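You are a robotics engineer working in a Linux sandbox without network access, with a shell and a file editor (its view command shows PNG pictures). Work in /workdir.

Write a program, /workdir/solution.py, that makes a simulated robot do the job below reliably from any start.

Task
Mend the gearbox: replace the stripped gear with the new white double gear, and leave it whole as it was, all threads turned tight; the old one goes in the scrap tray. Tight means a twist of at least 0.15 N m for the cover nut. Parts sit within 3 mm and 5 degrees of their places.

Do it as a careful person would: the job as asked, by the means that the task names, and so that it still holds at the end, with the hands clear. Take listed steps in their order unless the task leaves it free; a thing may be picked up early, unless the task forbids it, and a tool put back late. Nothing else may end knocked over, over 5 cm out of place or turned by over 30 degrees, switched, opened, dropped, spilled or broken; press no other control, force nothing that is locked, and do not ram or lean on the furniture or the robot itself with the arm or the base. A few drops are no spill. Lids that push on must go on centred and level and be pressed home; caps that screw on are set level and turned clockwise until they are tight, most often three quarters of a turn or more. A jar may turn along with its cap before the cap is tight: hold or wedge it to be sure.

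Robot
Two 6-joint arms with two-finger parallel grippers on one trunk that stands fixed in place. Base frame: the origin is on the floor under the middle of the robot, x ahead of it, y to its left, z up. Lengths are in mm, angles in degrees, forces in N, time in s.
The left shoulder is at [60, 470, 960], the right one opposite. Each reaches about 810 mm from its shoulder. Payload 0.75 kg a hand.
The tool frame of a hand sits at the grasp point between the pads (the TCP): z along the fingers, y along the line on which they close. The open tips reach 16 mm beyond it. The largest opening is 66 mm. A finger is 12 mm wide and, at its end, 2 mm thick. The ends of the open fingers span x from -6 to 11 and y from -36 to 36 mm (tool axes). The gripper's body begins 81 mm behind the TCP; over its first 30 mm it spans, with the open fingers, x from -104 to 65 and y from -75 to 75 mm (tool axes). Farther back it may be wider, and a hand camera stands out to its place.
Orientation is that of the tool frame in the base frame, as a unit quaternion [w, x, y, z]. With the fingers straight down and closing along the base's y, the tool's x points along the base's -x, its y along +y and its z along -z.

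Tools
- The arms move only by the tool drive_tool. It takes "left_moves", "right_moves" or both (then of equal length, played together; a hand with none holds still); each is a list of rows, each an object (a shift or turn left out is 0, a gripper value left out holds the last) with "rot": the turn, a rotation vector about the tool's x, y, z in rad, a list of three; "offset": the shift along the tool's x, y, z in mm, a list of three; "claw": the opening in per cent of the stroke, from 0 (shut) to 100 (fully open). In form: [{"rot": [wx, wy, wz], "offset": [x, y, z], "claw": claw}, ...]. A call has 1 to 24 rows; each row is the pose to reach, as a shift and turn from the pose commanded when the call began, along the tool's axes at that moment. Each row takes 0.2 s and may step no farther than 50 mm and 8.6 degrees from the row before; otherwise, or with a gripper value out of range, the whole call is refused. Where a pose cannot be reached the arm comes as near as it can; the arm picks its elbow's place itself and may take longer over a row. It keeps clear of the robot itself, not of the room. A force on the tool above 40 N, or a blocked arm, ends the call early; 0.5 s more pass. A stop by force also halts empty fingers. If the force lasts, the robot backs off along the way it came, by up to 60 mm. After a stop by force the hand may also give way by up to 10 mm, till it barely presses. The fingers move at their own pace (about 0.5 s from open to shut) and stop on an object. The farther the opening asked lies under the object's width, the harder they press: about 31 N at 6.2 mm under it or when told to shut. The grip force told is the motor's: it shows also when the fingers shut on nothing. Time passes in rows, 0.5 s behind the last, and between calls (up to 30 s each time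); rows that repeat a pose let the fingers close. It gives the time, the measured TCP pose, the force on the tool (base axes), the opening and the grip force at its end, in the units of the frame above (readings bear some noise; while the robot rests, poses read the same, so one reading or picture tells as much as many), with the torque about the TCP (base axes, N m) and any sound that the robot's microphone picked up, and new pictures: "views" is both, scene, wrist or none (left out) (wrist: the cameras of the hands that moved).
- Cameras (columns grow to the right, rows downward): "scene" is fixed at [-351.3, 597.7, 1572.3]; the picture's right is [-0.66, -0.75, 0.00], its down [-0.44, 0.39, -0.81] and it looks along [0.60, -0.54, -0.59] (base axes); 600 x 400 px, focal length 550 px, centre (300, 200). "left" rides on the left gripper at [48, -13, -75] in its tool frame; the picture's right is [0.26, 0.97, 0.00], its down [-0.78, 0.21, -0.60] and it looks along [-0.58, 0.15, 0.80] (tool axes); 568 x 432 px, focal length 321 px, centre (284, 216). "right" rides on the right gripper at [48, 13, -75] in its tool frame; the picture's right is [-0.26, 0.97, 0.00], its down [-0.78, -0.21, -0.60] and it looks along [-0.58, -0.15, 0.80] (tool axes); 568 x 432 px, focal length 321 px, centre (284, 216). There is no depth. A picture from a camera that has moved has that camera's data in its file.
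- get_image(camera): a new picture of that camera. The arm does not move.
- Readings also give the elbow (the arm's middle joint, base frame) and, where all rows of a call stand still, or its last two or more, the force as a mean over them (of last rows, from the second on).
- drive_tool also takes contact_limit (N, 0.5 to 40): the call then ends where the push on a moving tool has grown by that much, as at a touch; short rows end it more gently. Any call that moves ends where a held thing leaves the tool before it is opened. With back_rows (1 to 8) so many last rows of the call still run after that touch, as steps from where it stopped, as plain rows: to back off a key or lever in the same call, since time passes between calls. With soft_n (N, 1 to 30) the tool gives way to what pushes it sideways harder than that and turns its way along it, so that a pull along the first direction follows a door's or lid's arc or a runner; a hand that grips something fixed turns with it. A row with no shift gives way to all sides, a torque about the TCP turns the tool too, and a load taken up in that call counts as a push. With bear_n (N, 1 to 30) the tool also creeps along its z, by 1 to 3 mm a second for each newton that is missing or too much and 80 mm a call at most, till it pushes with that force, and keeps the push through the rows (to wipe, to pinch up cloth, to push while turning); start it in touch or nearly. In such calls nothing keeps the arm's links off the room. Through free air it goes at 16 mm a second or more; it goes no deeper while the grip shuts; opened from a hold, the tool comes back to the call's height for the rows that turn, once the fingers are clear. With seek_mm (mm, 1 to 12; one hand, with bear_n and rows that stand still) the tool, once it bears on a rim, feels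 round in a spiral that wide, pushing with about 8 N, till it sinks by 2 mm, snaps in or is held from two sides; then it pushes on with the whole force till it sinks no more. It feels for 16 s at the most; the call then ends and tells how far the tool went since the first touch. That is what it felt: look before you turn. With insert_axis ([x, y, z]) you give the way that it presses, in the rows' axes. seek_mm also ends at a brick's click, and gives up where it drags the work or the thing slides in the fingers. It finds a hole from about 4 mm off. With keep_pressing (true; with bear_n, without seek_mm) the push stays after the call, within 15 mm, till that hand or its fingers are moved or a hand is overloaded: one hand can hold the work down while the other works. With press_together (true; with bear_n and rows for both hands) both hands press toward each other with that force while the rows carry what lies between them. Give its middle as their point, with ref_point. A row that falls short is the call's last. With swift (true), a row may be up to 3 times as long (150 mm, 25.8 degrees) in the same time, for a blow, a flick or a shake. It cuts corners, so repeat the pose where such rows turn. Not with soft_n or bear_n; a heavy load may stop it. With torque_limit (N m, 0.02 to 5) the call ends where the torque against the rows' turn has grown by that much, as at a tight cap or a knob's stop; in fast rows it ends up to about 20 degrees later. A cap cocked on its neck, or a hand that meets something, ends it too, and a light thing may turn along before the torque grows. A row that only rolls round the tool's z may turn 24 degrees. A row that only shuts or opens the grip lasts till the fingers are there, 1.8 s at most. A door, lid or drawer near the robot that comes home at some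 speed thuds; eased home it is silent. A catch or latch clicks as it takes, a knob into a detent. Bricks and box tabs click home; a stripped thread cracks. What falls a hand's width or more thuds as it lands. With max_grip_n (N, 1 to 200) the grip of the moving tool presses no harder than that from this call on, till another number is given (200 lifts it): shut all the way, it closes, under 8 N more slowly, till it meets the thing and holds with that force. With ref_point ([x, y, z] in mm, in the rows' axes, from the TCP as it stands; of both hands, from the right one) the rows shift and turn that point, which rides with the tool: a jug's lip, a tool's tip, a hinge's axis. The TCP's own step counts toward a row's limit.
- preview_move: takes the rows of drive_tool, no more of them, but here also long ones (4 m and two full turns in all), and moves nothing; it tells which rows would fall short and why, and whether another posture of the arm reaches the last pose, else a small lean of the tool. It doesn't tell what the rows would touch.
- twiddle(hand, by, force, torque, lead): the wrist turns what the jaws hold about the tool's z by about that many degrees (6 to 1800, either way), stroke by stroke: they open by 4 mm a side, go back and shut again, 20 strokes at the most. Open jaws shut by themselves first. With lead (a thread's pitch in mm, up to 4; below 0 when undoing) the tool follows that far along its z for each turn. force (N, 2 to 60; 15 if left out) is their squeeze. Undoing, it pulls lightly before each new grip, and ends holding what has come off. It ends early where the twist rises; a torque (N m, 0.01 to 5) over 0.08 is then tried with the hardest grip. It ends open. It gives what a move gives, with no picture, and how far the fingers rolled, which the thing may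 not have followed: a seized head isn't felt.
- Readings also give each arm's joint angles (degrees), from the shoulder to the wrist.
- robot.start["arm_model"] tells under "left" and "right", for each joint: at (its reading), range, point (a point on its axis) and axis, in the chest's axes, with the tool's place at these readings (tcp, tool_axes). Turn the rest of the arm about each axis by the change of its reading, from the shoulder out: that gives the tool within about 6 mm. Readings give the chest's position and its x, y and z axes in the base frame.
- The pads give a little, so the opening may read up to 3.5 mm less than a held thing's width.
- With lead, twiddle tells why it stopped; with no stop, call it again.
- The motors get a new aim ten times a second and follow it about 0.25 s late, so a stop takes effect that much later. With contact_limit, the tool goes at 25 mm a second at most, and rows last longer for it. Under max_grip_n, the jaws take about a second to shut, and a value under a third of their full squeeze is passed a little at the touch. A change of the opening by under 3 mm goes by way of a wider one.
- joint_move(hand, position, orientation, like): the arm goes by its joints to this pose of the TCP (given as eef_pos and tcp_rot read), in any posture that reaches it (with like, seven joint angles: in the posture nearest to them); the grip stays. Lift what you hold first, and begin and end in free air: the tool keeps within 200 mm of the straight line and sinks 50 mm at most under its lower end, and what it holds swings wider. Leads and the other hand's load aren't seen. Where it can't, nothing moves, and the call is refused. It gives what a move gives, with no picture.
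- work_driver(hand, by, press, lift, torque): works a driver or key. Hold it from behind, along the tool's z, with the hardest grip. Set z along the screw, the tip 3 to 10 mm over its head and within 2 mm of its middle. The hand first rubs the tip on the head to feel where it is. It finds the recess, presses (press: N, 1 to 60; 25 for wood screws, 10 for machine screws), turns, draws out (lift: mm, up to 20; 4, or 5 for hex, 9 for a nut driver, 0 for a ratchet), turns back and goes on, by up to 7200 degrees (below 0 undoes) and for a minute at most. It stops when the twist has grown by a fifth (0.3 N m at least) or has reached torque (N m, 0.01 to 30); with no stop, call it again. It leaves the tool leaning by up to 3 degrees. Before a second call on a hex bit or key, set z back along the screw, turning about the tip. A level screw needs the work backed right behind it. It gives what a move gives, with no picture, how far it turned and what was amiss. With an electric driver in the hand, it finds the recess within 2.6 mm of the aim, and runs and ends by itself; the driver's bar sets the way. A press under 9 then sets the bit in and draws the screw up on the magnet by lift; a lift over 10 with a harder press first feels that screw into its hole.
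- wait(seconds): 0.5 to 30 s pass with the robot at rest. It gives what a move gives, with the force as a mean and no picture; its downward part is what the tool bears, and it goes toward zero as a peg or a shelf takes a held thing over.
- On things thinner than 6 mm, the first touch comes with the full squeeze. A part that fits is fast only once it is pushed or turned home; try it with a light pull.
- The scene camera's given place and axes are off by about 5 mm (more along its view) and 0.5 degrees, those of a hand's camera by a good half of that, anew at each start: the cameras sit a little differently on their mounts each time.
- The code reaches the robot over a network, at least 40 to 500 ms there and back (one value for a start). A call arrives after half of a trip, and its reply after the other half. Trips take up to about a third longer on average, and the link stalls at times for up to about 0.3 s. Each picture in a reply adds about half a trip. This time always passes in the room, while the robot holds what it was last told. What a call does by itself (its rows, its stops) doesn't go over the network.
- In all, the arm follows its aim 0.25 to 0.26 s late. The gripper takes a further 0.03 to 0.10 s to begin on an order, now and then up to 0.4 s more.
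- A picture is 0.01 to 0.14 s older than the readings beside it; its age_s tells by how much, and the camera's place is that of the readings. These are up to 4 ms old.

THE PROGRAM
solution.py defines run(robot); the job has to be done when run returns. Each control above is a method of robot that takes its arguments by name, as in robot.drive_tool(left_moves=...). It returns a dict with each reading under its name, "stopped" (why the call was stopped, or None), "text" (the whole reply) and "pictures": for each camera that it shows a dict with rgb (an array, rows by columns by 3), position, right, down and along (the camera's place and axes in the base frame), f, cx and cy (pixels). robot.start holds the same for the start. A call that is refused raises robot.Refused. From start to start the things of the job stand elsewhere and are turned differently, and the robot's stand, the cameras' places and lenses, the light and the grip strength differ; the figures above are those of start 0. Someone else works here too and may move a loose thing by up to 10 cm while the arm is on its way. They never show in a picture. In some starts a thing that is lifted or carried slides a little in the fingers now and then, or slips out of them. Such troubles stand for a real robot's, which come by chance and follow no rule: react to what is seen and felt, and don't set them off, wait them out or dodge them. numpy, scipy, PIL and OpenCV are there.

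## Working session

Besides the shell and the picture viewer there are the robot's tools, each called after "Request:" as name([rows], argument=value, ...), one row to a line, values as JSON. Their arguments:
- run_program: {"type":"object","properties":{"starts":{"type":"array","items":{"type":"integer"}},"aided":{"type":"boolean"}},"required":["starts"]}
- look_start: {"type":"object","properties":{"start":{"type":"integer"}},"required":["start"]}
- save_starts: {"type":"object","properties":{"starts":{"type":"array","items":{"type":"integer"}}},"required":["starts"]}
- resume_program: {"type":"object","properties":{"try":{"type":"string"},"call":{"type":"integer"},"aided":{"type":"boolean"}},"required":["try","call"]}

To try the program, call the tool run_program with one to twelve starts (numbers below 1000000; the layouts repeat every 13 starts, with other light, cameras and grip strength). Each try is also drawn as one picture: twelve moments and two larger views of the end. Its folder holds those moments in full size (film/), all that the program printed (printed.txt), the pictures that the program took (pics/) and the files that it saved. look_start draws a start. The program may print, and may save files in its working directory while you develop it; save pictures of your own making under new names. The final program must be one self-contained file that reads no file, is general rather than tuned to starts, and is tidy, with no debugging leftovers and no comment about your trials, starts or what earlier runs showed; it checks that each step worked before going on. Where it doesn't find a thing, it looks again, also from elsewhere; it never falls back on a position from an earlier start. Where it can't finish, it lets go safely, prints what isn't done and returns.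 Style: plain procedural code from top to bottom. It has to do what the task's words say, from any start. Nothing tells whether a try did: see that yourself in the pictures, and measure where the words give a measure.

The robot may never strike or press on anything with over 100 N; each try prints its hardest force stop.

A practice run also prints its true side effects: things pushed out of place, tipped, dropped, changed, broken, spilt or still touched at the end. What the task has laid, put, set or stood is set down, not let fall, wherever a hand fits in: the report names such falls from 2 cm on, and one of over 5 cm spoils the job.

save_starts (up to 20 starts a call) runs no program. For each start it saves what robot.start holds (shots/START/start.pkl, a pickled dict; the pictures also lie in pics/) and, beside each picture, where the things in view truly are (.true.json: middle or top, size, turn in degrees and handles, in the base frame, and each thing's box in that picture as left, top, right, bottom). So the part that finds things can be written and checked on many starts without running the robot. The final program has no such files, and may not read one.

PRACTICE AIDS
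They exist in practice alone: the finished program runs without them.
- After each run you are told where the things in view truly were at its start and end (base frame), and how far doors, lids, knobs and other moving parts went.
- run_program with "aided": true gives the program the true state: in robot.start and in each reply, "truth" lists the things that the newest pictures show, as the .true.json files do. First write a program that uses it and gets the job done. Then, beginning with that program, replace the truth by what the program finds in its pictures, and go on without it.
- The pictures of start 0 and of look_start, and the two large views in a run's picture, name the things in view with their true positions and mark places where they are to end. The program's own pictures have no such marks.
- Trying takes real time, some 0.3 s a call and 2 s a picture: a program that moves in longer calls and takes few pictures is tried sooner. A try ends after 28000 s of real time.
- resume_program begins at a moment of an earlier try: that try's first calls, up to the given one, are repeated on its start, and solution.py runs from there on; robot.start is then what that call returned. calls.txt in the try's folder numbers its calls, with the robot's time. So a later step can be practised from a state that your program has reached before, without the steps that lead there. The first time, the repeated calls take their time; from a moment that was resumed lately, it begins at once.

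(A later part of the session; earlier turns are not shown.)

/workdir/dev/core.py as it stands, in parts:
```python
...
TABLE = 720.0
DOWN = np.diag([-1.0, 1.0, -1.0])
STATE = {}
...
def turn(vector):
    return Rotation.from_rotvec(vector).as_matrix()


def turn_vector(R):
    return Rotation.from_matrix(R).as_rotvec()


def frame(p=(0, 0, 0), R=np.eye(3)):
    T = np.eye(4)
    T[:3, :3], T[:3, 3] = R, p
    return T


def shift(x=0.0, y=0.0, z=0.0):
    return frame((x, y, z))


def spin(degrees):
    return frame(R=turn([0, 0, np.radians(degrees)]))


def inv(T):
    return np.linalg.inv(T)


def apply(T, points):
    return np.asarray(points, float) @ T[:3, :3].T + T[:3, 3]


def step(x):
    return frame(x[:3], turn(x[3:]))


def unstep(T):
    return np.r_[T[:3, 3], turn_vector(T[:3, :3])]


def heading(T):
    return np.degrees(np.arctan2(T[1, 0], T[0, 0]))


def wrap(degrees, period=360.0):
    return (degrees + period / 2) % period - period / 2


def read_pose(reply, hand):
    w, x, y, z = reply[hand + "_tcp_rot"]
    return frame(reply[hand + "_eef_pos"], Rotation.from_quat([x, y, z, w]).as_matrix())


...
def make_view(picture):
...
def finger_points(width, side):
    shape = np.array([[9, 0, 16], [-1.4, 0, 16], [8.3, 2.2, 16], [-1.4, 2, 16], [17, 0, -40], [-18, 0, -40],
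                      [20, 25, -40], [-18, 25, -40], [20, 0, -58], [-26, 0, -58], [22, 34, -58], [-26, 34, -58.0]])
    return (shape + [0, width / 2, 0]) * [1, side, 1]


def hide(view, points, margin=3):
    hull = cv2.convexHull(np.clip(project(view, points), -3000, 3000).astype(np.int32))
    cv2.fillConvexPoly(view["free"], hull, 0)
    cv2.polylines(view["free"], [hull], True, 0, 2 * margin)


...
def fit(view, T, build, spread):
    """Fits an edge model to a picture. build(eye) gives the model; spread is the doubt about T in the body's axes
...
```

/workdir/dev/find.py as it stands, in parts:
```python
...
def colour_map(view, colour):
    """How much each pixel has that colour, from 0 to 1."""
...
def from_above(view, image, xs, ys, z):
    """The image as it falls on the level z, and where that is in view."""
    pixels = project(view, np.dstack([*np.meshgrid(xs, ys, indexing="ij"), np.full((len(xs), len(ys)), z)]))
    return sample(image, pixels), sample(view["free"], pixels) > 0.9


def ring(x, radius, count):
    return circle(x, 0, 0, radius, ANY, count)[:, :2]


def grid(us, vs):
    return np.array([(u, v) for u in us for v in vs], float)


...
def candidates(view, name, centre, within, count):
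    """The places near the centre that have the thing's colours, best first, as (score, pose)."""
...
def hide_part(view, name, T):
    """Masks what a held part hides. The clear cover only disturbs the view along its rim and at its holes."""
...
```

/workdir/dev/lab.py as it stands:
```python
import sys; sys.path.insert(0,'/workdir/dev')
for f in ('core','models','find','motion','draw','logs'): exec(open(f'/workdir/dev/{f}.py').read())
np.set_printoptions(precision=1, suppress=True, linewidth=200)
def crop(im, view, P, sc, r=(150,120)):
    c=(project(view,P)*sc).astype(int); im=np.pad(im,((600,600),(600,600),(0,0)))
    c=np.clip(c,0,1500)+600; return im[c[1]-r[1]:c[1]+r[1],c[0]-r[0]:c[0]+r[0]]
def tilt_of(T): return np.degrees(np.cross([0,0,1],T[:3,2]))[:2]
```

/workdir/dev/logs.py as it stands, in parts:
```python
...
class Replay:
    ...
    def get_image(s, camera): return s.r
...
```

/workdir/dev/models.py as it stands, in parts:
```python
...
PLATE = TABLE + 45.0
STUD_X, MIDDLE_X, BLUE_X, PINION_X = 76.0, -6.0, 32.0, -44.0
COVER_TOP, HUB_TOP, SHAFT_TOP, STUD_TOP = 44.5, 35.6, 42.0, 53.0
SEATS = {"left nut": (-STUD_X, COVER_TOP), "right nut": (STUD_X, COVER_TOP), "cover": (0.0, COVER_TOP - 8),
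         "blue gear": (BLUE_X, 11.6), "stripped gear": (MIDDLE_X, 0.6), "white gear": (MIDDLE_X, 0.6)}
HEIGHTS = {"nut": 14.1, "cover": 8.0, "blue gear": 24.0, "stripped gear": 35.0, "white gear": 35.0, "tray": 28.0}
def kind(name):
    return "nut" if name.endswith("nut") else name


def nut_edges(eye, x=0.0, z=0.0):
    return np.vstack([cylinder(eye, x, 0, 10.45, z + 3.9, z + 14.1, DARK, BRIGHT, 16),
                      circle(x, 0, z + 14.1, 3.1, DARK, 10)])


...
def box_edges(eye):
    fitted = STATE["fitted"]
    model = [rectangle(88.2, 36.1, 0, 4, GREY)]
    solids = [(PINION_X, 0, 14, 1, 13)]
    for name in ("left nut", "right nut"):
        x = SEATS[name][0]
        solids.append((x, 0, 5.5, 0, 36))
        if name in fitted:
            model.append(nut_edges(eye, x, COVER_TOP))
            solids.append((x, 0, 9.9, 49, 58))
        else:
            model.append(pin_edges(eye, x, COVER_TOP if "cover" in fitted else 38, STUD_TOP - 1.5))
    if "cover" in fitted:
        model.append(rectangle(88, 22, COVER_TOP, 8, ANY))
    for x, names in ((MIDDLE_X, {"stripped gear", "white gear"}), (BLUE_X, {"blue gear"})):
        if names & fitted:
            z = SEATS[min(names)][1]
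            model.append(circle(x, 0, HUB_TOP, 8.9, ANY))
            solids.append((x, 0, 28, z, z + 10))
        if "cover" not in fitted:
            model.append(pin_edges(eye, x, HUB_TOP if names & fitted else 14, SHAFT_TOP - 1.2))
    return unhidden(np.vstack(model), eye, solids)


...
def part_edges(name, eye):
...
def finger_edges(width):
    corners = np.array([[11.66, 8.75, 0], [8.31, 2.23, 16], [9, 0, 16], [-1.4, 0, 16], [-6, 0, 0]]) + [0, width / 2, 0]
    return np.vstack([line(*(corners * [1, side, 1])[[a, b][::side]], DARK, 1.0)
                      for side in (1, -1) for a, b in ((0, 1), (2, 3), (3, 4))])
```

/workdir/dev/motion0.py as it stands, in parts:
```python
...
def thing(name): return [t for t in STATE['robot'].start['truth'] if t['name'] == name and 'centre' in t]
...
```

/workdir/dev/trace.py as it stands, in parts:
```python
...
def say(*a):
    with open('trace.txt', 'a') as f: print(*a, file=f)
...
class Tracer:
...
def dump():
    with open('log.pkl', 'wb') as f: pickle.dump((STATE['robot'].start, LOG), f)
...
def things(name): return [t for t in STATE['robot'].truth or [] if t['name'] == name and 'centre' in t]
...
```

View /tmp/a.png

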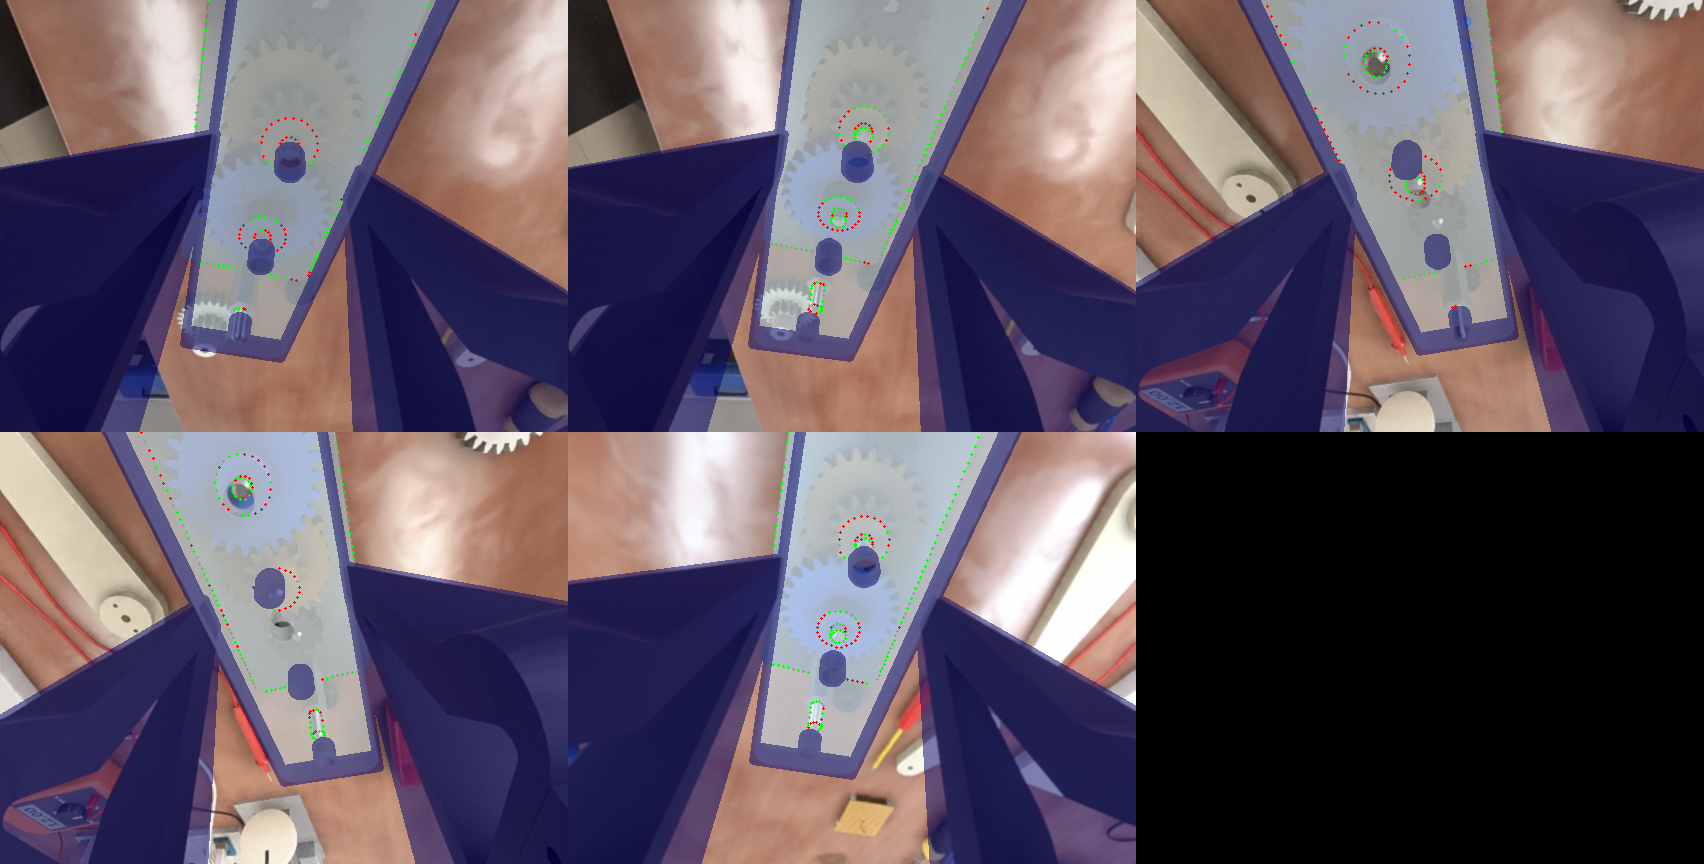

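```bash
cd /workdir; python - <<'E'
import re
s=open('dev/models.py').read()
s=s.replace('''            model.append(nut_edges(eye, x, COVER_TOP))
            solids.append((x, 0, 9.9, 49, 58))''','''            z = COVER_TOP + STATE["slack"][name]
            model.append(nut_edges(eye, x, z))
            solids.append((x, 0, 9.9, z + 4.5, z + 13.5))''')
open('dev/models.py','w').write(s)
E
cat >> dev/find.py <<'E'


def fit_thing(view, name, T, spread):
    """The pose of a thing near T and how well it shows there, from 0 to 1."""
    turn_doubt = 7 if "gear" in name.split() else 0.1 if kind(name) == "nut" else spread[3]
    T, share, count = fit(view, T, lambda eye: part_edges(name, eye),
                          (spread[0], spread[0], spread[1], spread[2], spread[2], turn_doubt))
    return T, share * min(1.0, count / (30 if kind(name) == "nut" else 50))


def locate(view, name, centre, within, least=0.6):
    """Searches a picture for a thing. Returns (merit, pose), or None."""
    found = []
    for score, guess in candidates(view, name, centre, within, 4):
        if score < (0.7 if name == "tray" else 0.15):
            continue
        if name in ("gearbox", "cover") and name in STATE["where"]:
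            guess = guess @ spin(180 * (abs(wrap(heading(guess) - heading(STATE["where"][name]))) > 90))
        T, share = fit_thing(view, name, guess, (3, 4, 2, 3))
        twins = [P for other, P in STATE["where"].items() if other != name and kind(other) == kind(name)]
        if share > least and all(apart(T, P) > 15 for P in twins):
            found.append((score + share, T))
    return max(found, key=lambda item: item[0], default=None)
E
cat >> dev/core.py <<'E'
E
python - <<'E'
s=open('/workdir/dev/core.py').read()
s=s.replace('''def read_pose(''','''def apart(A, B):
    return np.hypot(*(A[:2, 3] - B[:2, 3]))


def about(point, R):
    return frame(point) @ frame(R=R) @ inv(frame(point))


def upright(T, z):
    return shift(T[0, 3], T[1, 3], z) @ spin(heading(T))


def read_pose(''')
open('/workdir/dev/core.py','w').write(s)
E
cat > dev/motion.py <<'E'


# ---------------------------------------------------------------- moving the arms
# Poses are given in a level world frame. Each arm keeps how its read pose differs from the true one (lean, rise)
# and how far it trails its command on the way down (lag).

HANDS = ("left", "right")
REACH = 586.0
HIGH = 915.0
STILL = np.zeros(6)


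class Failed(Exception):
    pass


def set_up_arms(start):
    chest = frame(start["chest position"], np.array(start["chest axes"]).T)
    for hand in HANDS:
        read = read_pose(start, hand)
        view = make_view(start["pictures"][hand])
        fingers = fit(view, read, lambda eye: finger_edges(start[hand + "_width"]), (3, 3, 3, 0.1, 0.1, 0.1))[0]
        STATE[hand] = {"aim": read, "lag": STILL, "lean": np.eye(3), "rise": 0.0, "holds": None, "grip": None,
                       "told mount": inv(read) @ view["pose"], "mount": inv(fingers) @ view["pose"],
                       "shoulder": apply(chest, start["arm_model"][hand]["point"][1])}


def corrected(hand, read):
    return frame(read[:3, 3] + [0, 0, STATE[hand]["rise"]], STATE[hand]["lean"] @ read[:3, :3])


def tool(hand):
    return corrected(hand, read_pose(STATE["reply"], hand))


def held_pose(hand):
    return tool(hand) @ STATE[hand]["grip"]


def width(hand):
    return STATE["reply"][hand + "_width"]


def roll(hand):
    return STATE["reply"][hand + "_joint angles"][6] * (1 if hand == "right" else -1)


def bearing(hand, P):
    out = P[:2, 3] - STATE[hand]["shoulder"][:2]
    return np.degrees(np.arctan2(out[1], out[0]))


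def distance(hand, P):
    return apart(P, frame(STATE[hand]["shoulder"]))


def facing(T):
    """The direction in which a hand's camera looks, seen from above."""
    return np.degrees(np.arctan2(-T[0, 1], T[1, 1]))


def tool_pose(point, yaw, tilt=0.0, pad=(0, 0, 0)):
    """The pose that has the tool's point pad at the point, facing yaw, with the fingers leaning that way by tilt."""
    return frame(point) @ spin(yaw) @ frame(R=turn([0, -np.radians(tilt), 0]) @ DOWN) @ inv(frame(pad))


def stretch(hand, T):
    return np.linalg.norm(apply(T, [0, 0, -200]) - STATE[hand]["shoulder"])


def raised(hand, T, z):
    """The pose at that height, drawn toward the shoulder as far as the arm's length demands."""
    T = shift(z=z - T[2, 3]) @ T
    back = frame(apply(spin(bearing(hand, T)), [-2, 0, 0]))
    while stretch(hand, T) > REACH + 12:
        T = back @ T
    return T


def sag(hand, T, depth):
    """The pose turned down about the shoulder. That joint is the softest, so this pushes without drifting sideways."""
    axis = apply(spin(bearing(hand, T)), [0, 1, 0])
    return about(STATE[hand]["shoulder"], turn(axis * depth / distance(hand, T))) @ T


def send(hand, rows, **options):
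    """Plays rows of (step, claw) and tells why they ended early, if they did."""
    arm = STATE[hand]
    moves = [{"offset": x[:3].tolist(), "rot": x[3:].tolist(), **({} if claw is None else {"claw": claw})}
             for x, claw in rows]
    reply = STATE["reply"] = STATE["robot"].drive_tool(**{hand + "_moves": moves}, **options)
    why = reply["stopped"] or ("out of reach" if "out of reach" in reply["text"] else None)
    anew = why or "now the measured one" in reply["text"]
    arm["aim"] = read_pose(reply, hand) if anew else arm["aim"] @ step(rows[-1][0])
    name = arm["holds"]
    if name and width(hand) < 12:
        STATE["where"][name], arm["holds"] = upright(held_pose(hand), TABLE), None
        raise Failed(f"the {name} slipped out of the hand")
    return why


def follow(hand, aims, claw=None, pace=35.0, turn_pace=8.0, rest=0, **options):
    path, a = [], STATE[hand]["aim"]
    for b in aims:
        x = unstep(inv(a) @ b)
        count = int(np.ceil(max(1, np.linalg.norm(x[:3]) / pace, np.degrees(np.linalg.norm(x[3:])) / turn_pace)))
        path += [a @ step(x * (k + 1) / count) for k in range(count)]
        a = b
    path += [a] * rest
    for k in range(0, len(path), 24):
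        why = send(hand, [(unstep(inv(STATE[hand]["aim"]) @ T), claw) for T in path[k:k + 24]], **options)
        if why:
            return why
    return None


def move(hand, *goals, **options):
    """Goes through the goals, allowing for the lag. The last leg should lead down, so that the lag stays the same."""
    arm = STATE[hand]
    why = follow(hand, [frame(goal[:3, 3] - [0, 0, arm["rise"]] + arm["lag"][:3],
                              turn(arm["lag"][3:]) @ arm["lean"].T @ goal[:3, :3]) for goal in goals], **options)
    if why:
        raise Failed(f"the {hand} arm could not go on: {why}")


def learn_lag(hand):
    aim, read = STATE[hand]["aim"], read_pose(STATE["reply"], hand)
    STATE[hand]["lag"] = np.r_[aim[:3, 3] - read[:3, 3], turn_vector(aim[:3, :3] @ read[:3, :3].T)]


def lower(hand, goal, claw=None):
    """Comes down to a goal nearby, from farther up if need be, so that the joints' friction acts the same way."""
    hop = [raised(hand, goal, goal[2, 3] + 38)] if tool(hand)[2, 3] < goal[2, 3] + 8 else []
    move(hand, *hop, goal, pace=15, claw=claw)
    learn_lag(hand)


def travel(hand, goal, claw=None):
    """Goes up, across and down to a goal in free air."""
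    here = tool(hand)
    z = max(HIGH, goal[2, 3] + 30)
    first, last = raised(hand, here, max(z, here[2, 3])), raised(hand, goal, z)
    swing = wrap(facing(goal) - bearing(hand, goal)) + roll(hand) + bearing(hand, goal) - bearing(hand, here)
    way = [first, last]
    if abs(swing) > 140:
        middle = frame((first[:3, 3] + last[:3, 3]) / 2, (spin(swing / 2) @ first)[:3, :3])
        way.insert(1, raised(hand, middle, z))
    if apart(here, goal) < 15 and abs(swing) < 140:
        way = [raised(hand, goal, goal[2, 3] + 35)]
    move(hand, *way, raised(hand, goal, goal[2, 3]), claw=claw)
    learn_lag(hand)


def lift(hand, height):
    """Draws straight up, slowly at first."""
    read = read_pose(STATE["reply"], hand)
    follow(hand, [sag(hand, read, -16), sag(hand, raised(hand, read, read[2, 3] + height), -18)], pace=8)


def relax(hand):
    """Commands the arm to where it is, so that it neither presses nor creeps."""
    follow(hand, [sag(hand, read_pose(STATE["reply"], hand), -2)])


def set_claw(hand, claw):
    send(hand, [(STILL, claw)])


def rolling(angle, claw, pace=23.9):
    count = max(1, int(np.ceil(abs(angle) / pace)))
    return [(np.r_[0, 0, 0, 0, 0, np.radians(angle) * (k + 1) / count], claw) for k in range(count)]


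def downward(hand):
    return (-STATE[hand]["aim"][2, :3]).tolist()


def rest_pose(hand):
    return tool_pose(STATE[hand]["shoulder"] * [1, 0.85, 1] + [210, 0, 40], 0)


def retire(hand):
    if np.linalg.norm(tool(hand)[:3, 3] - rest_pose(hand)[:3, 3]) > 40:
        travel(hand, rest_pose(hand))


def make_room_for(hand):
    retire("left" if hand == "right" else "right")
E
cat > dev/see.py <<'E'


# ---------------------------------------------------------------- keeping track of things

NEAR, FAR = (2.5, 1.5, 1.0, 1.5), (5, 3, 2, 3)


def place_view(hand, view):
    view["tool"] = corrected(hand, view["read"])
    view["pose"] = view["tool"] @ STATE[hand]["mount"]
    return view


def look(hand):
    """A picture from a hand with the fingers and what they hold masked. It also shows how that sits in the hand."""
    arm = STATE[hand]
    view = make_view(STATE["robot"].get_image(camera=hand)["pictures"][hand])
    view["read"] = view["pose"] @ inv(arm["told mount"])
    place_view(hand, view)
    for side in (1, -1):
        hide(view, apply(view["tool"], finger_points(width(hand), side)))
    name = arm["holds"]
    if name:
        for spread in ((1.5, 0.7, 0.4 if kind(name) == "nut" else 1.0, 0.7), (3, 3, 4, 2)):
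            T, share = fit_thing(view, name, view["tool"] @ arm["grip"], spread)
            if share > 0.6:
                arm["grip"] = inv(view["tool"]) @ T
                break
        hide_part(view, name, view["tool"] @ arm["grip"])
    return view


def look_at_scene():
    return make_view(STATE["robot"].get_image(camera="scene")["pictures"]["scene"])


def record(name, T, hand=None, view=None):
    """Notes where a thing is. The gearbox stands level at a known height, which also tells the arm's own error."""
    if name == "gearbox" and hand:
        lean = turn(np.cross(T[:3, 2], [0, 0, 1]))
        T = about(view["tool"][:3, 3], lean) @ T
        STATE[hand]["lean"] = lean @ STATE[hand]["lean"]
        STATE[hand]["rise"] += PLATE - T[2, 3]
        place_view(hand, view)
    STATE["where"][name] = upright(T, PLATE if name == "gearbox" else T[2, 3] if hand else TABLE)


def sight(hand, name, spread=NEAR):
    """Looks at a thing that should be in view and tells whether it was."""
    view, known = look(hand), STATE["where"][name]
    least = 0.4 if STATE[hand]["holds"] == "cover" else 0.55
    T, share = fit_thing(view, name, known, spread)
    if share < least + 0.15:
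        found = locate(view, name, known[:3, 3], 120, max(least, share + 0.05))
        T, share = (found[1], 1.0) if found else (T, share)
    if share > least:
        record(name, T, hand, view)
    return share > least


def viewpoint(hand, P, far):
    for tilt in range(0, 41, 5):
        T = tool_pose(P[:3, 3], bearing(hand, P), tilt, (48 - 0.25 * far, 0, 0.97 * far - 75))
        if stretch(hand, T) < REACH - 20:
            break
    return T


def search(hand, name):
    """Looks for a thing that is not where it was, from above that place and from around it."""
    last = STATE["where"][name]
    for x, y in ((0, 0), (-70, 0), (90, 0), (0, 140), (0, -140)):
        travel(hand, viewpoint(hand, shift(x, y) @ last, 340), None if STATE[hand]["holds"] else 100)
        view = look(hand)
        found = locate(view, name, last[:3, 3], 190)
        if found:
            return record(name, found[1], hand, view)
        found = kind(name) != "nut" and locate(look_at_scene(), name, last[:3, 3], 190)
        if found:
            return record(name, found[1])
    raise Failed(f"the {name} is nowhere to be seen")


def expect(hand, name, spread=NEAR):
    """Like sight, but a thing that has gone elsewhere is searched for and the step has to begin anew."""
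    known = STATE["where"][name]
    if not sight(hand, name, spread):
        lift(hand, 30)
        search(hand, name)
        raise Failed(f"the {name} was not where it had been")
    if apart(known, STATE["where"][name]) > (45 if spread == FAR else 8):
        raise Failed(f"the {name} has moved")


def survey():
    """Finds the gearbox, the new gear and the tray, and keeps the pictures as a map of the table."""
    for x, y in ((280, 200), (380, 120), (300, 330)):
        views = []
        for hand in sorted(HANDS, key=lambda h: tool(h)[1, 3] * np.sign(STATE[h]["shoulder"][1])):
            side = np.sign(STATE[hand]["shoulder"][1])
            for tilt in (20, 0):
                move(hand, tool_pose([x, side * y, 1040], 0, tilt), claw=100)
                views.append((hand, look(hand)))
            retire(hand)
        views.append((None, look_at_scene()))
        STATE["views"] += views
        for name in ("gearbox", "white gear", "tray"):
            found = [(locate(place_view(hand, view) if hand else view, name, (450, 0), 420), hand, view)
                     for hand, view in views]
            found = sorted((item for item in found if item[0]), key=lambda item: item[0][0])
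            best = {hand: (T, view) for (_, T), hand, view in found if apart(T, found[-1][0][1]) < 60}
            for hand in sorted(best, key=lambda h: h is None):
                record(name, best[hand][0], hand, best[hand][1])
        missing = {"gearbox", "white gear", "tray"} - set(STATE["where"])
        if not missing:
            return
    raise Failed("could not find the " + " and the ".join(sorted(missing)))


# ---------------------------------------------------------------- room on the table

MAP_X, MAP_Y, CELL = np.arange(120.0, 700, 4), np.arange(-640.0, 640, 4), 4.0


def footprint(name):
    half = {"gearbox": (88, 36), "tray": (50, 60), "cover": (88, 22)}.get(name)
    if half:
        return grid(np.linspace(-half[0], half[0], 9), np.linspace(-half[1], half[1], 3))
    return ring(0, 11 if kind(name) == "nut" else 28, 12)


def cells(P, points):
    return np.rint((points @ P[:2, :2].T + P[:2, 3] - [MAP_X[0], MAP_Y[0]]) / CELL).astype(np.int32)


def bare_wood(hands):
    bare = np.zeros((len(MAP_X), len(MAP_Y)), np.uint8)
    for hand, view in STATE["views"]:
        if hand is None or hand in hands:
            view = place_view(hand, view) if hand else view
            wood, seen = from_above(view, colour_map(view, "wood"), MAP_X, MAP_Y, TABLE)
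            bare |= cv2.erode(((wood > 0.4) & seen).astype(np.uint8), np.ones((3, 3), np.uint8))
    return cv2.morphologyEx(bare, cv2.MORPH_CLOSE, np.ones((2, 2), np.uint8))


def clearance(free, ignored):
    """For each cell, the distance to the nearest one that is not free or lies under a known thing."""
    free = free.copy()
    for name, P in list(STATE["where"].items()) + STATE["blocked"]:
        if name != ignored:
            cv2.fillConvexPoly(free, cv2.convexHull(cells(P, footprint(name))[:, ::-1].copy()), 0)
    return CELL * cv2.distanceTransform(np.pad(free, 1), cv2.DIST_L2, 5)[1:-1, 1:-1]


def room_at(room, P, points):
    i, j = np.clip(cells(P, points), 0, np.array(room.shape) - 1).T
    return room[i, j].min()


def parking_place(hand, name, near):
    """A clear place on the table, well within the hand's reach and not far from near."""
    room = clearance(bare_wood([hand]), name)
    outline = np.vstack([footprint(name), grid((0,), (-45, 45) if name == "cover" else (-22, 22))])
    to_box, best = inv(STATE["where"]["gearbox"]), (-np.inf, None)
    for x, y in grid(np.arange(290, 600, 10), np.arange(-560, 561, 10)):
        place = shift(x, y, TABLE)
        u, v, _ = apply(to_box, place[:3, 3])
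        from_box, out = np.hypot(max(0, abs(u) - STUD_X), v), distance(hand, place)
        if not 260 < out < 555 or from_box < 85:
            continue
        merit = 0.4 * min(from_box, 120) - 0.12 * apart(place, near) - 0.25 * max(0, out - 470)
        for swing in (-60, -30, 0, 30, 60) if name == "cover" else (0,):
            P = place @ spin(bearing(hand, place) + swing + wrap(heading(held_pose(hand)) - facing(tool(hand))))
            gap = room_at(room, P, outline)
            if gap >= 8 and merit + min(gap, 40) - 0.03 * abs(swing) > best[0]:
                best = merit + min(gap, 40) - 0.03 * abs(swing), P
    if best[1] is None:
        raise Failed(f"no room on the table for the {name}")
    return best[1]
E
cat > dev/job.py <<'E'


# ---------------------------------------------------------------- taking and setting down

NUTS = ("left nut", "right nut")
THREAD = 6.0
STROKE = 330.0


def seat(name, z=None):
    return STATE["where"]["gearbox"] @ shift(SEATS[name][0], 0, SEATS[name][1] if z is None else z)


def holder(name):
    return next((hand for hand in HANDS if STATE[hand]["holds"] == name), None)


def opening(name):
    return 100 if name == "cover" else 55


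def grip_pose(hand, name, P, tilt, flip=0):
    """The hand's pose for a part at P: on the hub of a gear, else low on its sides."""
    tips = HEIGHTS[name] - 10.5 if name.endswith("gear") else 1.5
    over_tips = 5.5 * np.cos(np.radians(tilt)) + 6 * np.sin(np.radians(tilt))
    yaw = heading(P) + flip if name == "cover" else bearing(hand, P)
    return tool_pose(apply(P, [0, 0, tips + over_tips]), yaw, tilt, (3, 0, 10.5))


def choose_grip(name, *places, hands=HANDS):
    """The hand, and the least tilt, with which a part can be held at all of the places."""
    options = []
    for hand in hands:
        for flip in (0, 180) if name == "cover" else (0,):
            for tilt in range(0, 49, 2):
                poses = [grip_pose(hand, name, P, tilt, flip) for P in places]
                swing = max(abs(wrap(facing(T) - bearing(hand, T))) for T in poses)
                longest = max(stretch(hand, T) for T in poses)
                if longest <= REACH and swing < 150:
                    options.append((10 * tilt + 0.1 * longest + 0.2 * swing, hand, tilt, flip))
                    break
    return min(options)[1:] if options else None


def come_down(hand, name, goal, claw=None, back=(55, 25), tolerance=(1.5, 2.5), axis=None):
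    """Approaches goal(), which follows what is seen of the named thing, and settles there."""
    def short(by):
        return shift(z=by) @ goal() if axis is None else goal() @ frame(-by * np.array(axis))

    make_room_for(hand)
    travel(hand, short(back[0]), claw)
    known = goal()
    expect(hand, name, FAR)
    if apart(known, goal()) > 10:
        travel(hand, short(back[0]))
        expect(hand, name, FAR)
    lower(hand, raised(hand, short(back[1]), short(back[1])[2, 3]))
    expect(hand, name)
    for slack in (1.0, 1.0, 1.3, 1.6, 2.2):
        lower(hand, goal())
        expect(hand, name)
        miss = goal()[:3, 3] - tool(hand)[:3, 3]
        if np.hypot(*miss[:2]) < slack * tolerance[0] and abs(miss[2]) < slack * tolerance[1]:
            return
    raise Failed(f"the {hand} hand does not settle at the {name}")


def close_on(hand, name, P):
    set_claw(hand, 0)
    size = {"nut": 21, "cover": 44}.get(kind(name), 18)
    if not size - 4.5 < width(hand) < size + 2.5:
        set_claw(hand, opening(name))
        raise Failed(f"the fingers missed the {name}")
    grip = inv(tool(hand)) @ P
    grip[1, 3] = 0.0
    if name != "cover":
        grip = grip @ spin(facing(tool(hand)) - heading(P))
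    STATE[hand].update(holds=name, grip=grip)


def let_go(hand):
    name, STATE[hand]["holds"] = STATE[hand]["holds"], None
    relax(hand)
    set_claw(hand, opening(name))
    lift(hand, 40)


def placing(hand, P):
    """The hand's pose that has the held part at P. A round part may be turned as suits the arm."""
    T = P @ inv(STATE[hand]["grip"])
    if STATE[hand]["holds"] == "cover":
        return T
    return about(P[:3, 3], spin(bearing(hand, P) - facing(T))[:3, :3]) @ T


def touch_down(hand, P):
    """Lowers the held part from above P until it stands there, and tells whether it does."""
    lower(hand, shift(z=14) @ placing(hand, P))
    move(hand, shift(z=2) @ placing(hand, P), pace=6)
    follow(hand, [sag(hand, STATE[hand]["aim"], 7)], pace=4)
    return held_pose(hand)[2, 3] - P[2, 3] < 5


def park(hand):
    name = STATE[hand]["holds"]
    make_room_for(hand)
    P = parking_place(hand, name, tool(hand))
    travel(hand, shift(z=40) @ placing(hand, P))
    look(hand)
    if not touch_down(hand, P):
        STATE["blocked"].append((name, P))
        raise Failed(f"something lies under the {name}")
    STATE["where"][name] = upright(held_pose(hand), TABLE)
    let_go(hand)
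    sight(hand, name)


def pick_up(name, hand, tilt, flip):
    come_down(hand, name, lambda: grip_pose(hand, name, STATE["where"][name], tilt, flip), opening(name),
              tolerance=(2.2, 2.5), axis=(0, 0, 1))
    close_on(hand, name, STATE["where"][name])
    del STATE["where"][name]
    lift(hand, 35)
    look(hand)


def fetch(name, target):
    """Takes a part from the table in a grip that also suits the target, moving it nearer first if need be."""
    hands = HANDS if kind(name) != "nut" else [nut_hand(name)]
    for _ in range(3):
        grip = choose_grip(name, STATE["where"][name], target, hands=hands)
        if grip and (kind(name) != "nut" or grip[1] == 0):
            pick_up(name, *grip)
            return grip[0]
        grip = choose_grip(name, STATE["where"][name], hands=hands) or choose_grip(name, STATE["where"][name])
        if not grip:
            break
        pick_up(name, *grip)
        park(grip[0])
    raise Failed(f"the {name} lies out of reach")


# ---------------------------------------------------------------- the cover nuts

def nut_hand(name):
    return min(HANDS, key=lambda hand: distance(hand, seat(name)))


def surround_nut(hand, name):
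    """Sets the open fingers round a nut on its stud, their tips clear of the cover."""
    def goal():
        way = bearing(hand, seat(name))
        yaw = way + wrap(heading(seat(name)) - way, 180)
        return tool_pose(seat(name, COVER_TOP + 4.5 + STATE["slack"][name] / 3)[:3, 3], yaw, 0, (1, 0, 16))

    come_down(hand, "gearbox", goal, opening(name), tolerance=(1.3, 2.0))
    relax(hand)


def check_nut(hand, name):
    if not 16.5 < width(hand) < 23.5:
        set_claw(hand, opening(name))
        raise Failed(f"the fingers lost the {name}")


def unscrew(hand, name):
    surround_nut(hand, name)
    for _ in range(int(np.ceil((THREAD - STATE["slack"][name]) / 0.86)) + 1):
        send(hand, [(STILL, 50)] + rolling(STROKE / 2 - roll(hand), 50))
        send(hand, [(STILL, 0)] + rolling(-STROKE, 0))
        check_nut(hand, name)
        STATE["slack"][name] = min(THREAD, STATE["slack"][name] + 0.86)
    send(hand, [(STILL, 50)] + rolling(-roll(hand), 50))


def tighten(name):
    hand = nut_hand(name)
    surround_nut(hand, name)
    for _ in range(12):
        send(hand, [(STILL, 50)] + rolling(-STROKE / 2 - roll(hand), 50))
        why = send(hand, [(STILL, 0)] * 2 + rolling(STROKE, 0), torque_limit=0.12)
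        check_nut(hand, name)
        STATE["slack"][name] = max(0.0, STATE["slack"][name] - 0.86 * (roll(hand) / STROKE + 0.5))
        if why and pull_tight(hand):
            STATE["slack"][name] = 0.0
            send(hand, [(STILL, 50)] + rolling(-roll(hand), 50))
            lift(hand, 30)
            return
        if tool(hand)[2, 3] - 16 < PLATE + COVER_TOP + 2:
            send(hand, [(STILL, 50)] + rolling(-roll(hand), 50))
            surround_nut(hand, name)
    raise Failed(f"the {name} does not come tight")


def pull_tight(hand):
    """Turns a nut on slowly, pressing down so that the gearbox stays put. Tells whether it came tight."""
    if roll(hand) > 80:
        send(hand, [(STILL, 50)] + rolling(-roll(hand), 50))
        set_claw(hand, 0)
    follow(hand, [sag(hand, read_pose(STATE["reply"], hand), 12)], pace=6)
    twist = 0.0
    for _ in range(10):
        send(hand, rolling(8, None, 4))
        twist = -STATE["reply"][hand + "_torque"][2]
        if abs(twist) > 0.32:
            break
    relax(hand)
    return abs(twist) > 0.32


# ---------------------------------------------------------------- taking off and putting on

def take_off(name, onward=None):
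    """Lifts a part off the gearbox, in a grip that also suits the place where it goes next."""
    if kind(name) == "nut":
        hand = nut_hand(name)
        unscrew(hand, name)
        close_on(hand, name, seat(name, COVER_TOP + THREAD))
    else:
        grip = choose_grip(name, seat(name), *([] if onward is None else [onward])) or choose_grip(name, seat(name))
        if not grip:
            raise Failed(f"the {name} is out of reach")
        hand, tilt, flip = grip
        come_down(hand, "gearbox", lambda: grip_pose(hand, name, seat(name), tilt, flip), opening(name),
                  tolerance=(2.0, 2.5), axis=(0, 0, 1))
        close_on(hand, name, seat(name))
    STATE["fitted"].remove(name)
    lift(hand, entry(name) - SEATS[name][1] + 15)
    sight(hand, "gearbox")
    return hand


def entry(name):
    return SHAFT_TOP if name.endswith("gear") else STUD_TOP


def height(hand):
    return held_pose(hand)[2, 3] - PLATE


def press_on(hand, turns=(), **options):
    """Bears down on the held part while turning it about its own axis by each of the angles in turn."""
    aim = STATE[hand]["aim"]
    axis = held_pose(hand)[:3, 3] - [0, 0, STATE[hand]["rise"]]
    aims = [about(axis, spin(angle)[:3, :3]) @ aim for angle in turns] or [aim]
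    follow(hand, aims, rest=2, bear_n=5, insert_axis=downward(hand), **options)


def put_on(name):
    hand = holder(name) or fetch(name, seat(name, entry(name) + 5))
    home = SEATS[name][1] + (THREAD if kind(name) == "nut" else 0)
    come_down(hand, "gearbox", lambda: placing(hand, seat(name, entry(name) + 5)), back=(32, 15), tolerance=(1.2, 3.5))
    press_on(hand, seek_mm=4)
    sight(hand, "gearbox")
    for _ in range(3):
        if height(hand) < home + 2.5 or height(hand) > entry(name) - 2:
            break
        press_on(hand, (1.5, -1.5, 0) if name == "cover" else (12, -12, 0), turn_pace=0.5 if name == "cover" else 3)
        sight(hand, "gearbox")
    if height(hand) > home + 2.5 or apart(held_pose(hand), seat(name)) > 3:
        lift(hand, entry(name) - height(hand) + 20)
        raise Failed(f"the {name} did not go on")
    STATE["fitted"].add(name)
    if kind(name) == "nut":
        STATE["slack"][name] = THREAD
    let_go(hand)
    sight(hand, "gearbox")


def remove(name):
    hand = take_off(name) if name in STATE["fitted"] else holder(name)
    if hand:
        park(hand)


def scrap(name):
    def floor():
        return upright(STATE["where"]["tray"], TABLE + 4)

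    hand = take_off(name, floor()) if name in STATE["fitted"] else holder(name) or fetch(name, floor())
    make_room_for(hand)
    travel(hand, shift(z=70) @ placing(hand, floor()))
    known = floor()
    expect(hand, "tray", FAR)
    travel(hand, shift(z=36) @ placing(hand, floor()))
    if not touch_down(hand, floor()):
        raise Failed(f"the {name} does not stand in the tray")
    let_go(hand)


def refit(name):
    if name not in STATE["fitted"]:
        put_on(name)
    if kind(name) == "nut":
        tighten(name)


def attempt(action, *arguments):
    """Does a step, beginning it anew from how things then are whenever something goes wrong."""
    for tries_left in range(4, -1, -1):
        try:
            return action(*arguments)
        except Failed as trouble:
            if not tries_left:
                raise
            print("Once more:", trouble)


def run(robot):
    STATE.update(robot=robot, reply=robot.start, where={}, views=[], blocked=[], slack=dict.fromkeys(NUTS, 0.0),
                 fitted={*NUTS, "cover", "blue gear", "stripped gear"})
    set_up_arms(robot.start)
    steps = [(remove, name) for name in (*NUTS, "cover", "blue gear")] + [(scrap, "stripped gear")]
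    steps += [(refit, name) for name in ("white gear", "blue gear", "cover", *NUTS[::-1])]
    try:
        survey()
        while steps:
            attempt(*steps[0])
            steps.pop(0)
        for hand in HANDS:
            retire(hand)
    except Failed as trouble:
        print("Stopped:", trouble)
E
cat >> dev/trace.py <<'E'
def _wrap_sight():
    global record, fit_thing, run, attempt, print, locate
    _record, _fit, _run, _attempt, _print = record, fit_thing, run, attempt, print
    def fit_thing(view, name, T, spread):
        r = _fit(view, name, T, spread); STATE.setdefault('shares', []).append('%s %.2f' % (name[:5], r[1])); return r
    def record(name, T, hand=None, view=None):
        _record(name, T, hand, view); P = STATE['where'][name]; arm = STATE[hand] if hand else None
        tn = {'gearbox': 'gearbox frame', 'white gear': 'white double gear', 'cover': 'gearbox cover', 'tray': 'scrap tray'}.get(name, 'cover nut' if 'nut' in name else name)
        held = ''
        if arm and arm['holds']:
            H = held_pose(hand); held = 'grip %s' % arm['grip'][:3, 3]
            if name == 'gearbox':
                rel = inv(seat(arm['holds'])) @ H; held += ' rel %s tilt %s yaw %.1f' % (rel[:3, 3], np.degrees(np.cross([0, 0, 1], rel[:3, 2]))[:2], heading(rel))
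        say('    #%d' % STATE['robot'].n, name, P[:3, 3], '%.1f' % heading(P), ('lean %s rise %.1f' % (np.degrees(turn_vector(arm['lean']))[:2], arm['rise'])) if arm and name == 'gearbox' else '', held, STATE.pop('shares', [])[-3:], ' '.join('T(%d %d %d y%d t%d)' % (*t['centre'], t['yaw'], t['tilt']) for t in things(tn)), ' '.join('H(%d %d %d y%d t%d)' % (*t['centre'], t['yaw'], t['tilt']) for t in (things({'white gear': 'white double gear', 'cover': 'gearbox cover'}.get(arm['holds'], 'cover nut' if 'nut' in arm['holds'] else arm['holds'])) if held else [])))
    def attempt(action, *a):
        say('=====', action.__name__, *a); r = _attempt(action, *a); seen(); return r
    def print(*a, **k):
        if not k: say('!!!!!', *a, STATE.pop('shares', [])[-6:])
        _print(*a, **k)
    def run(robot):
        try: _run(Tracer(robot))
        finally: dump()
_wrap_sight()
E
cat > dev/mk.sh <<'E'
#!/bin/sh
cd /workdir; cat dev/core.py dev/models.py dev/find.py dev/motion.py dev/see.py dev/job.py "$@" > solution.py; python -m py_compile solution.py && echo built; python -m pyflakes solution.py 2>/dev/null
E
sed -i "s/('core','models','find','motion','draw','logs')/('core','models','find','motion','see','job','draw','logs')/" dev/lab.py
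dev/mk.sh dev/trace.py
```

```text
built
```

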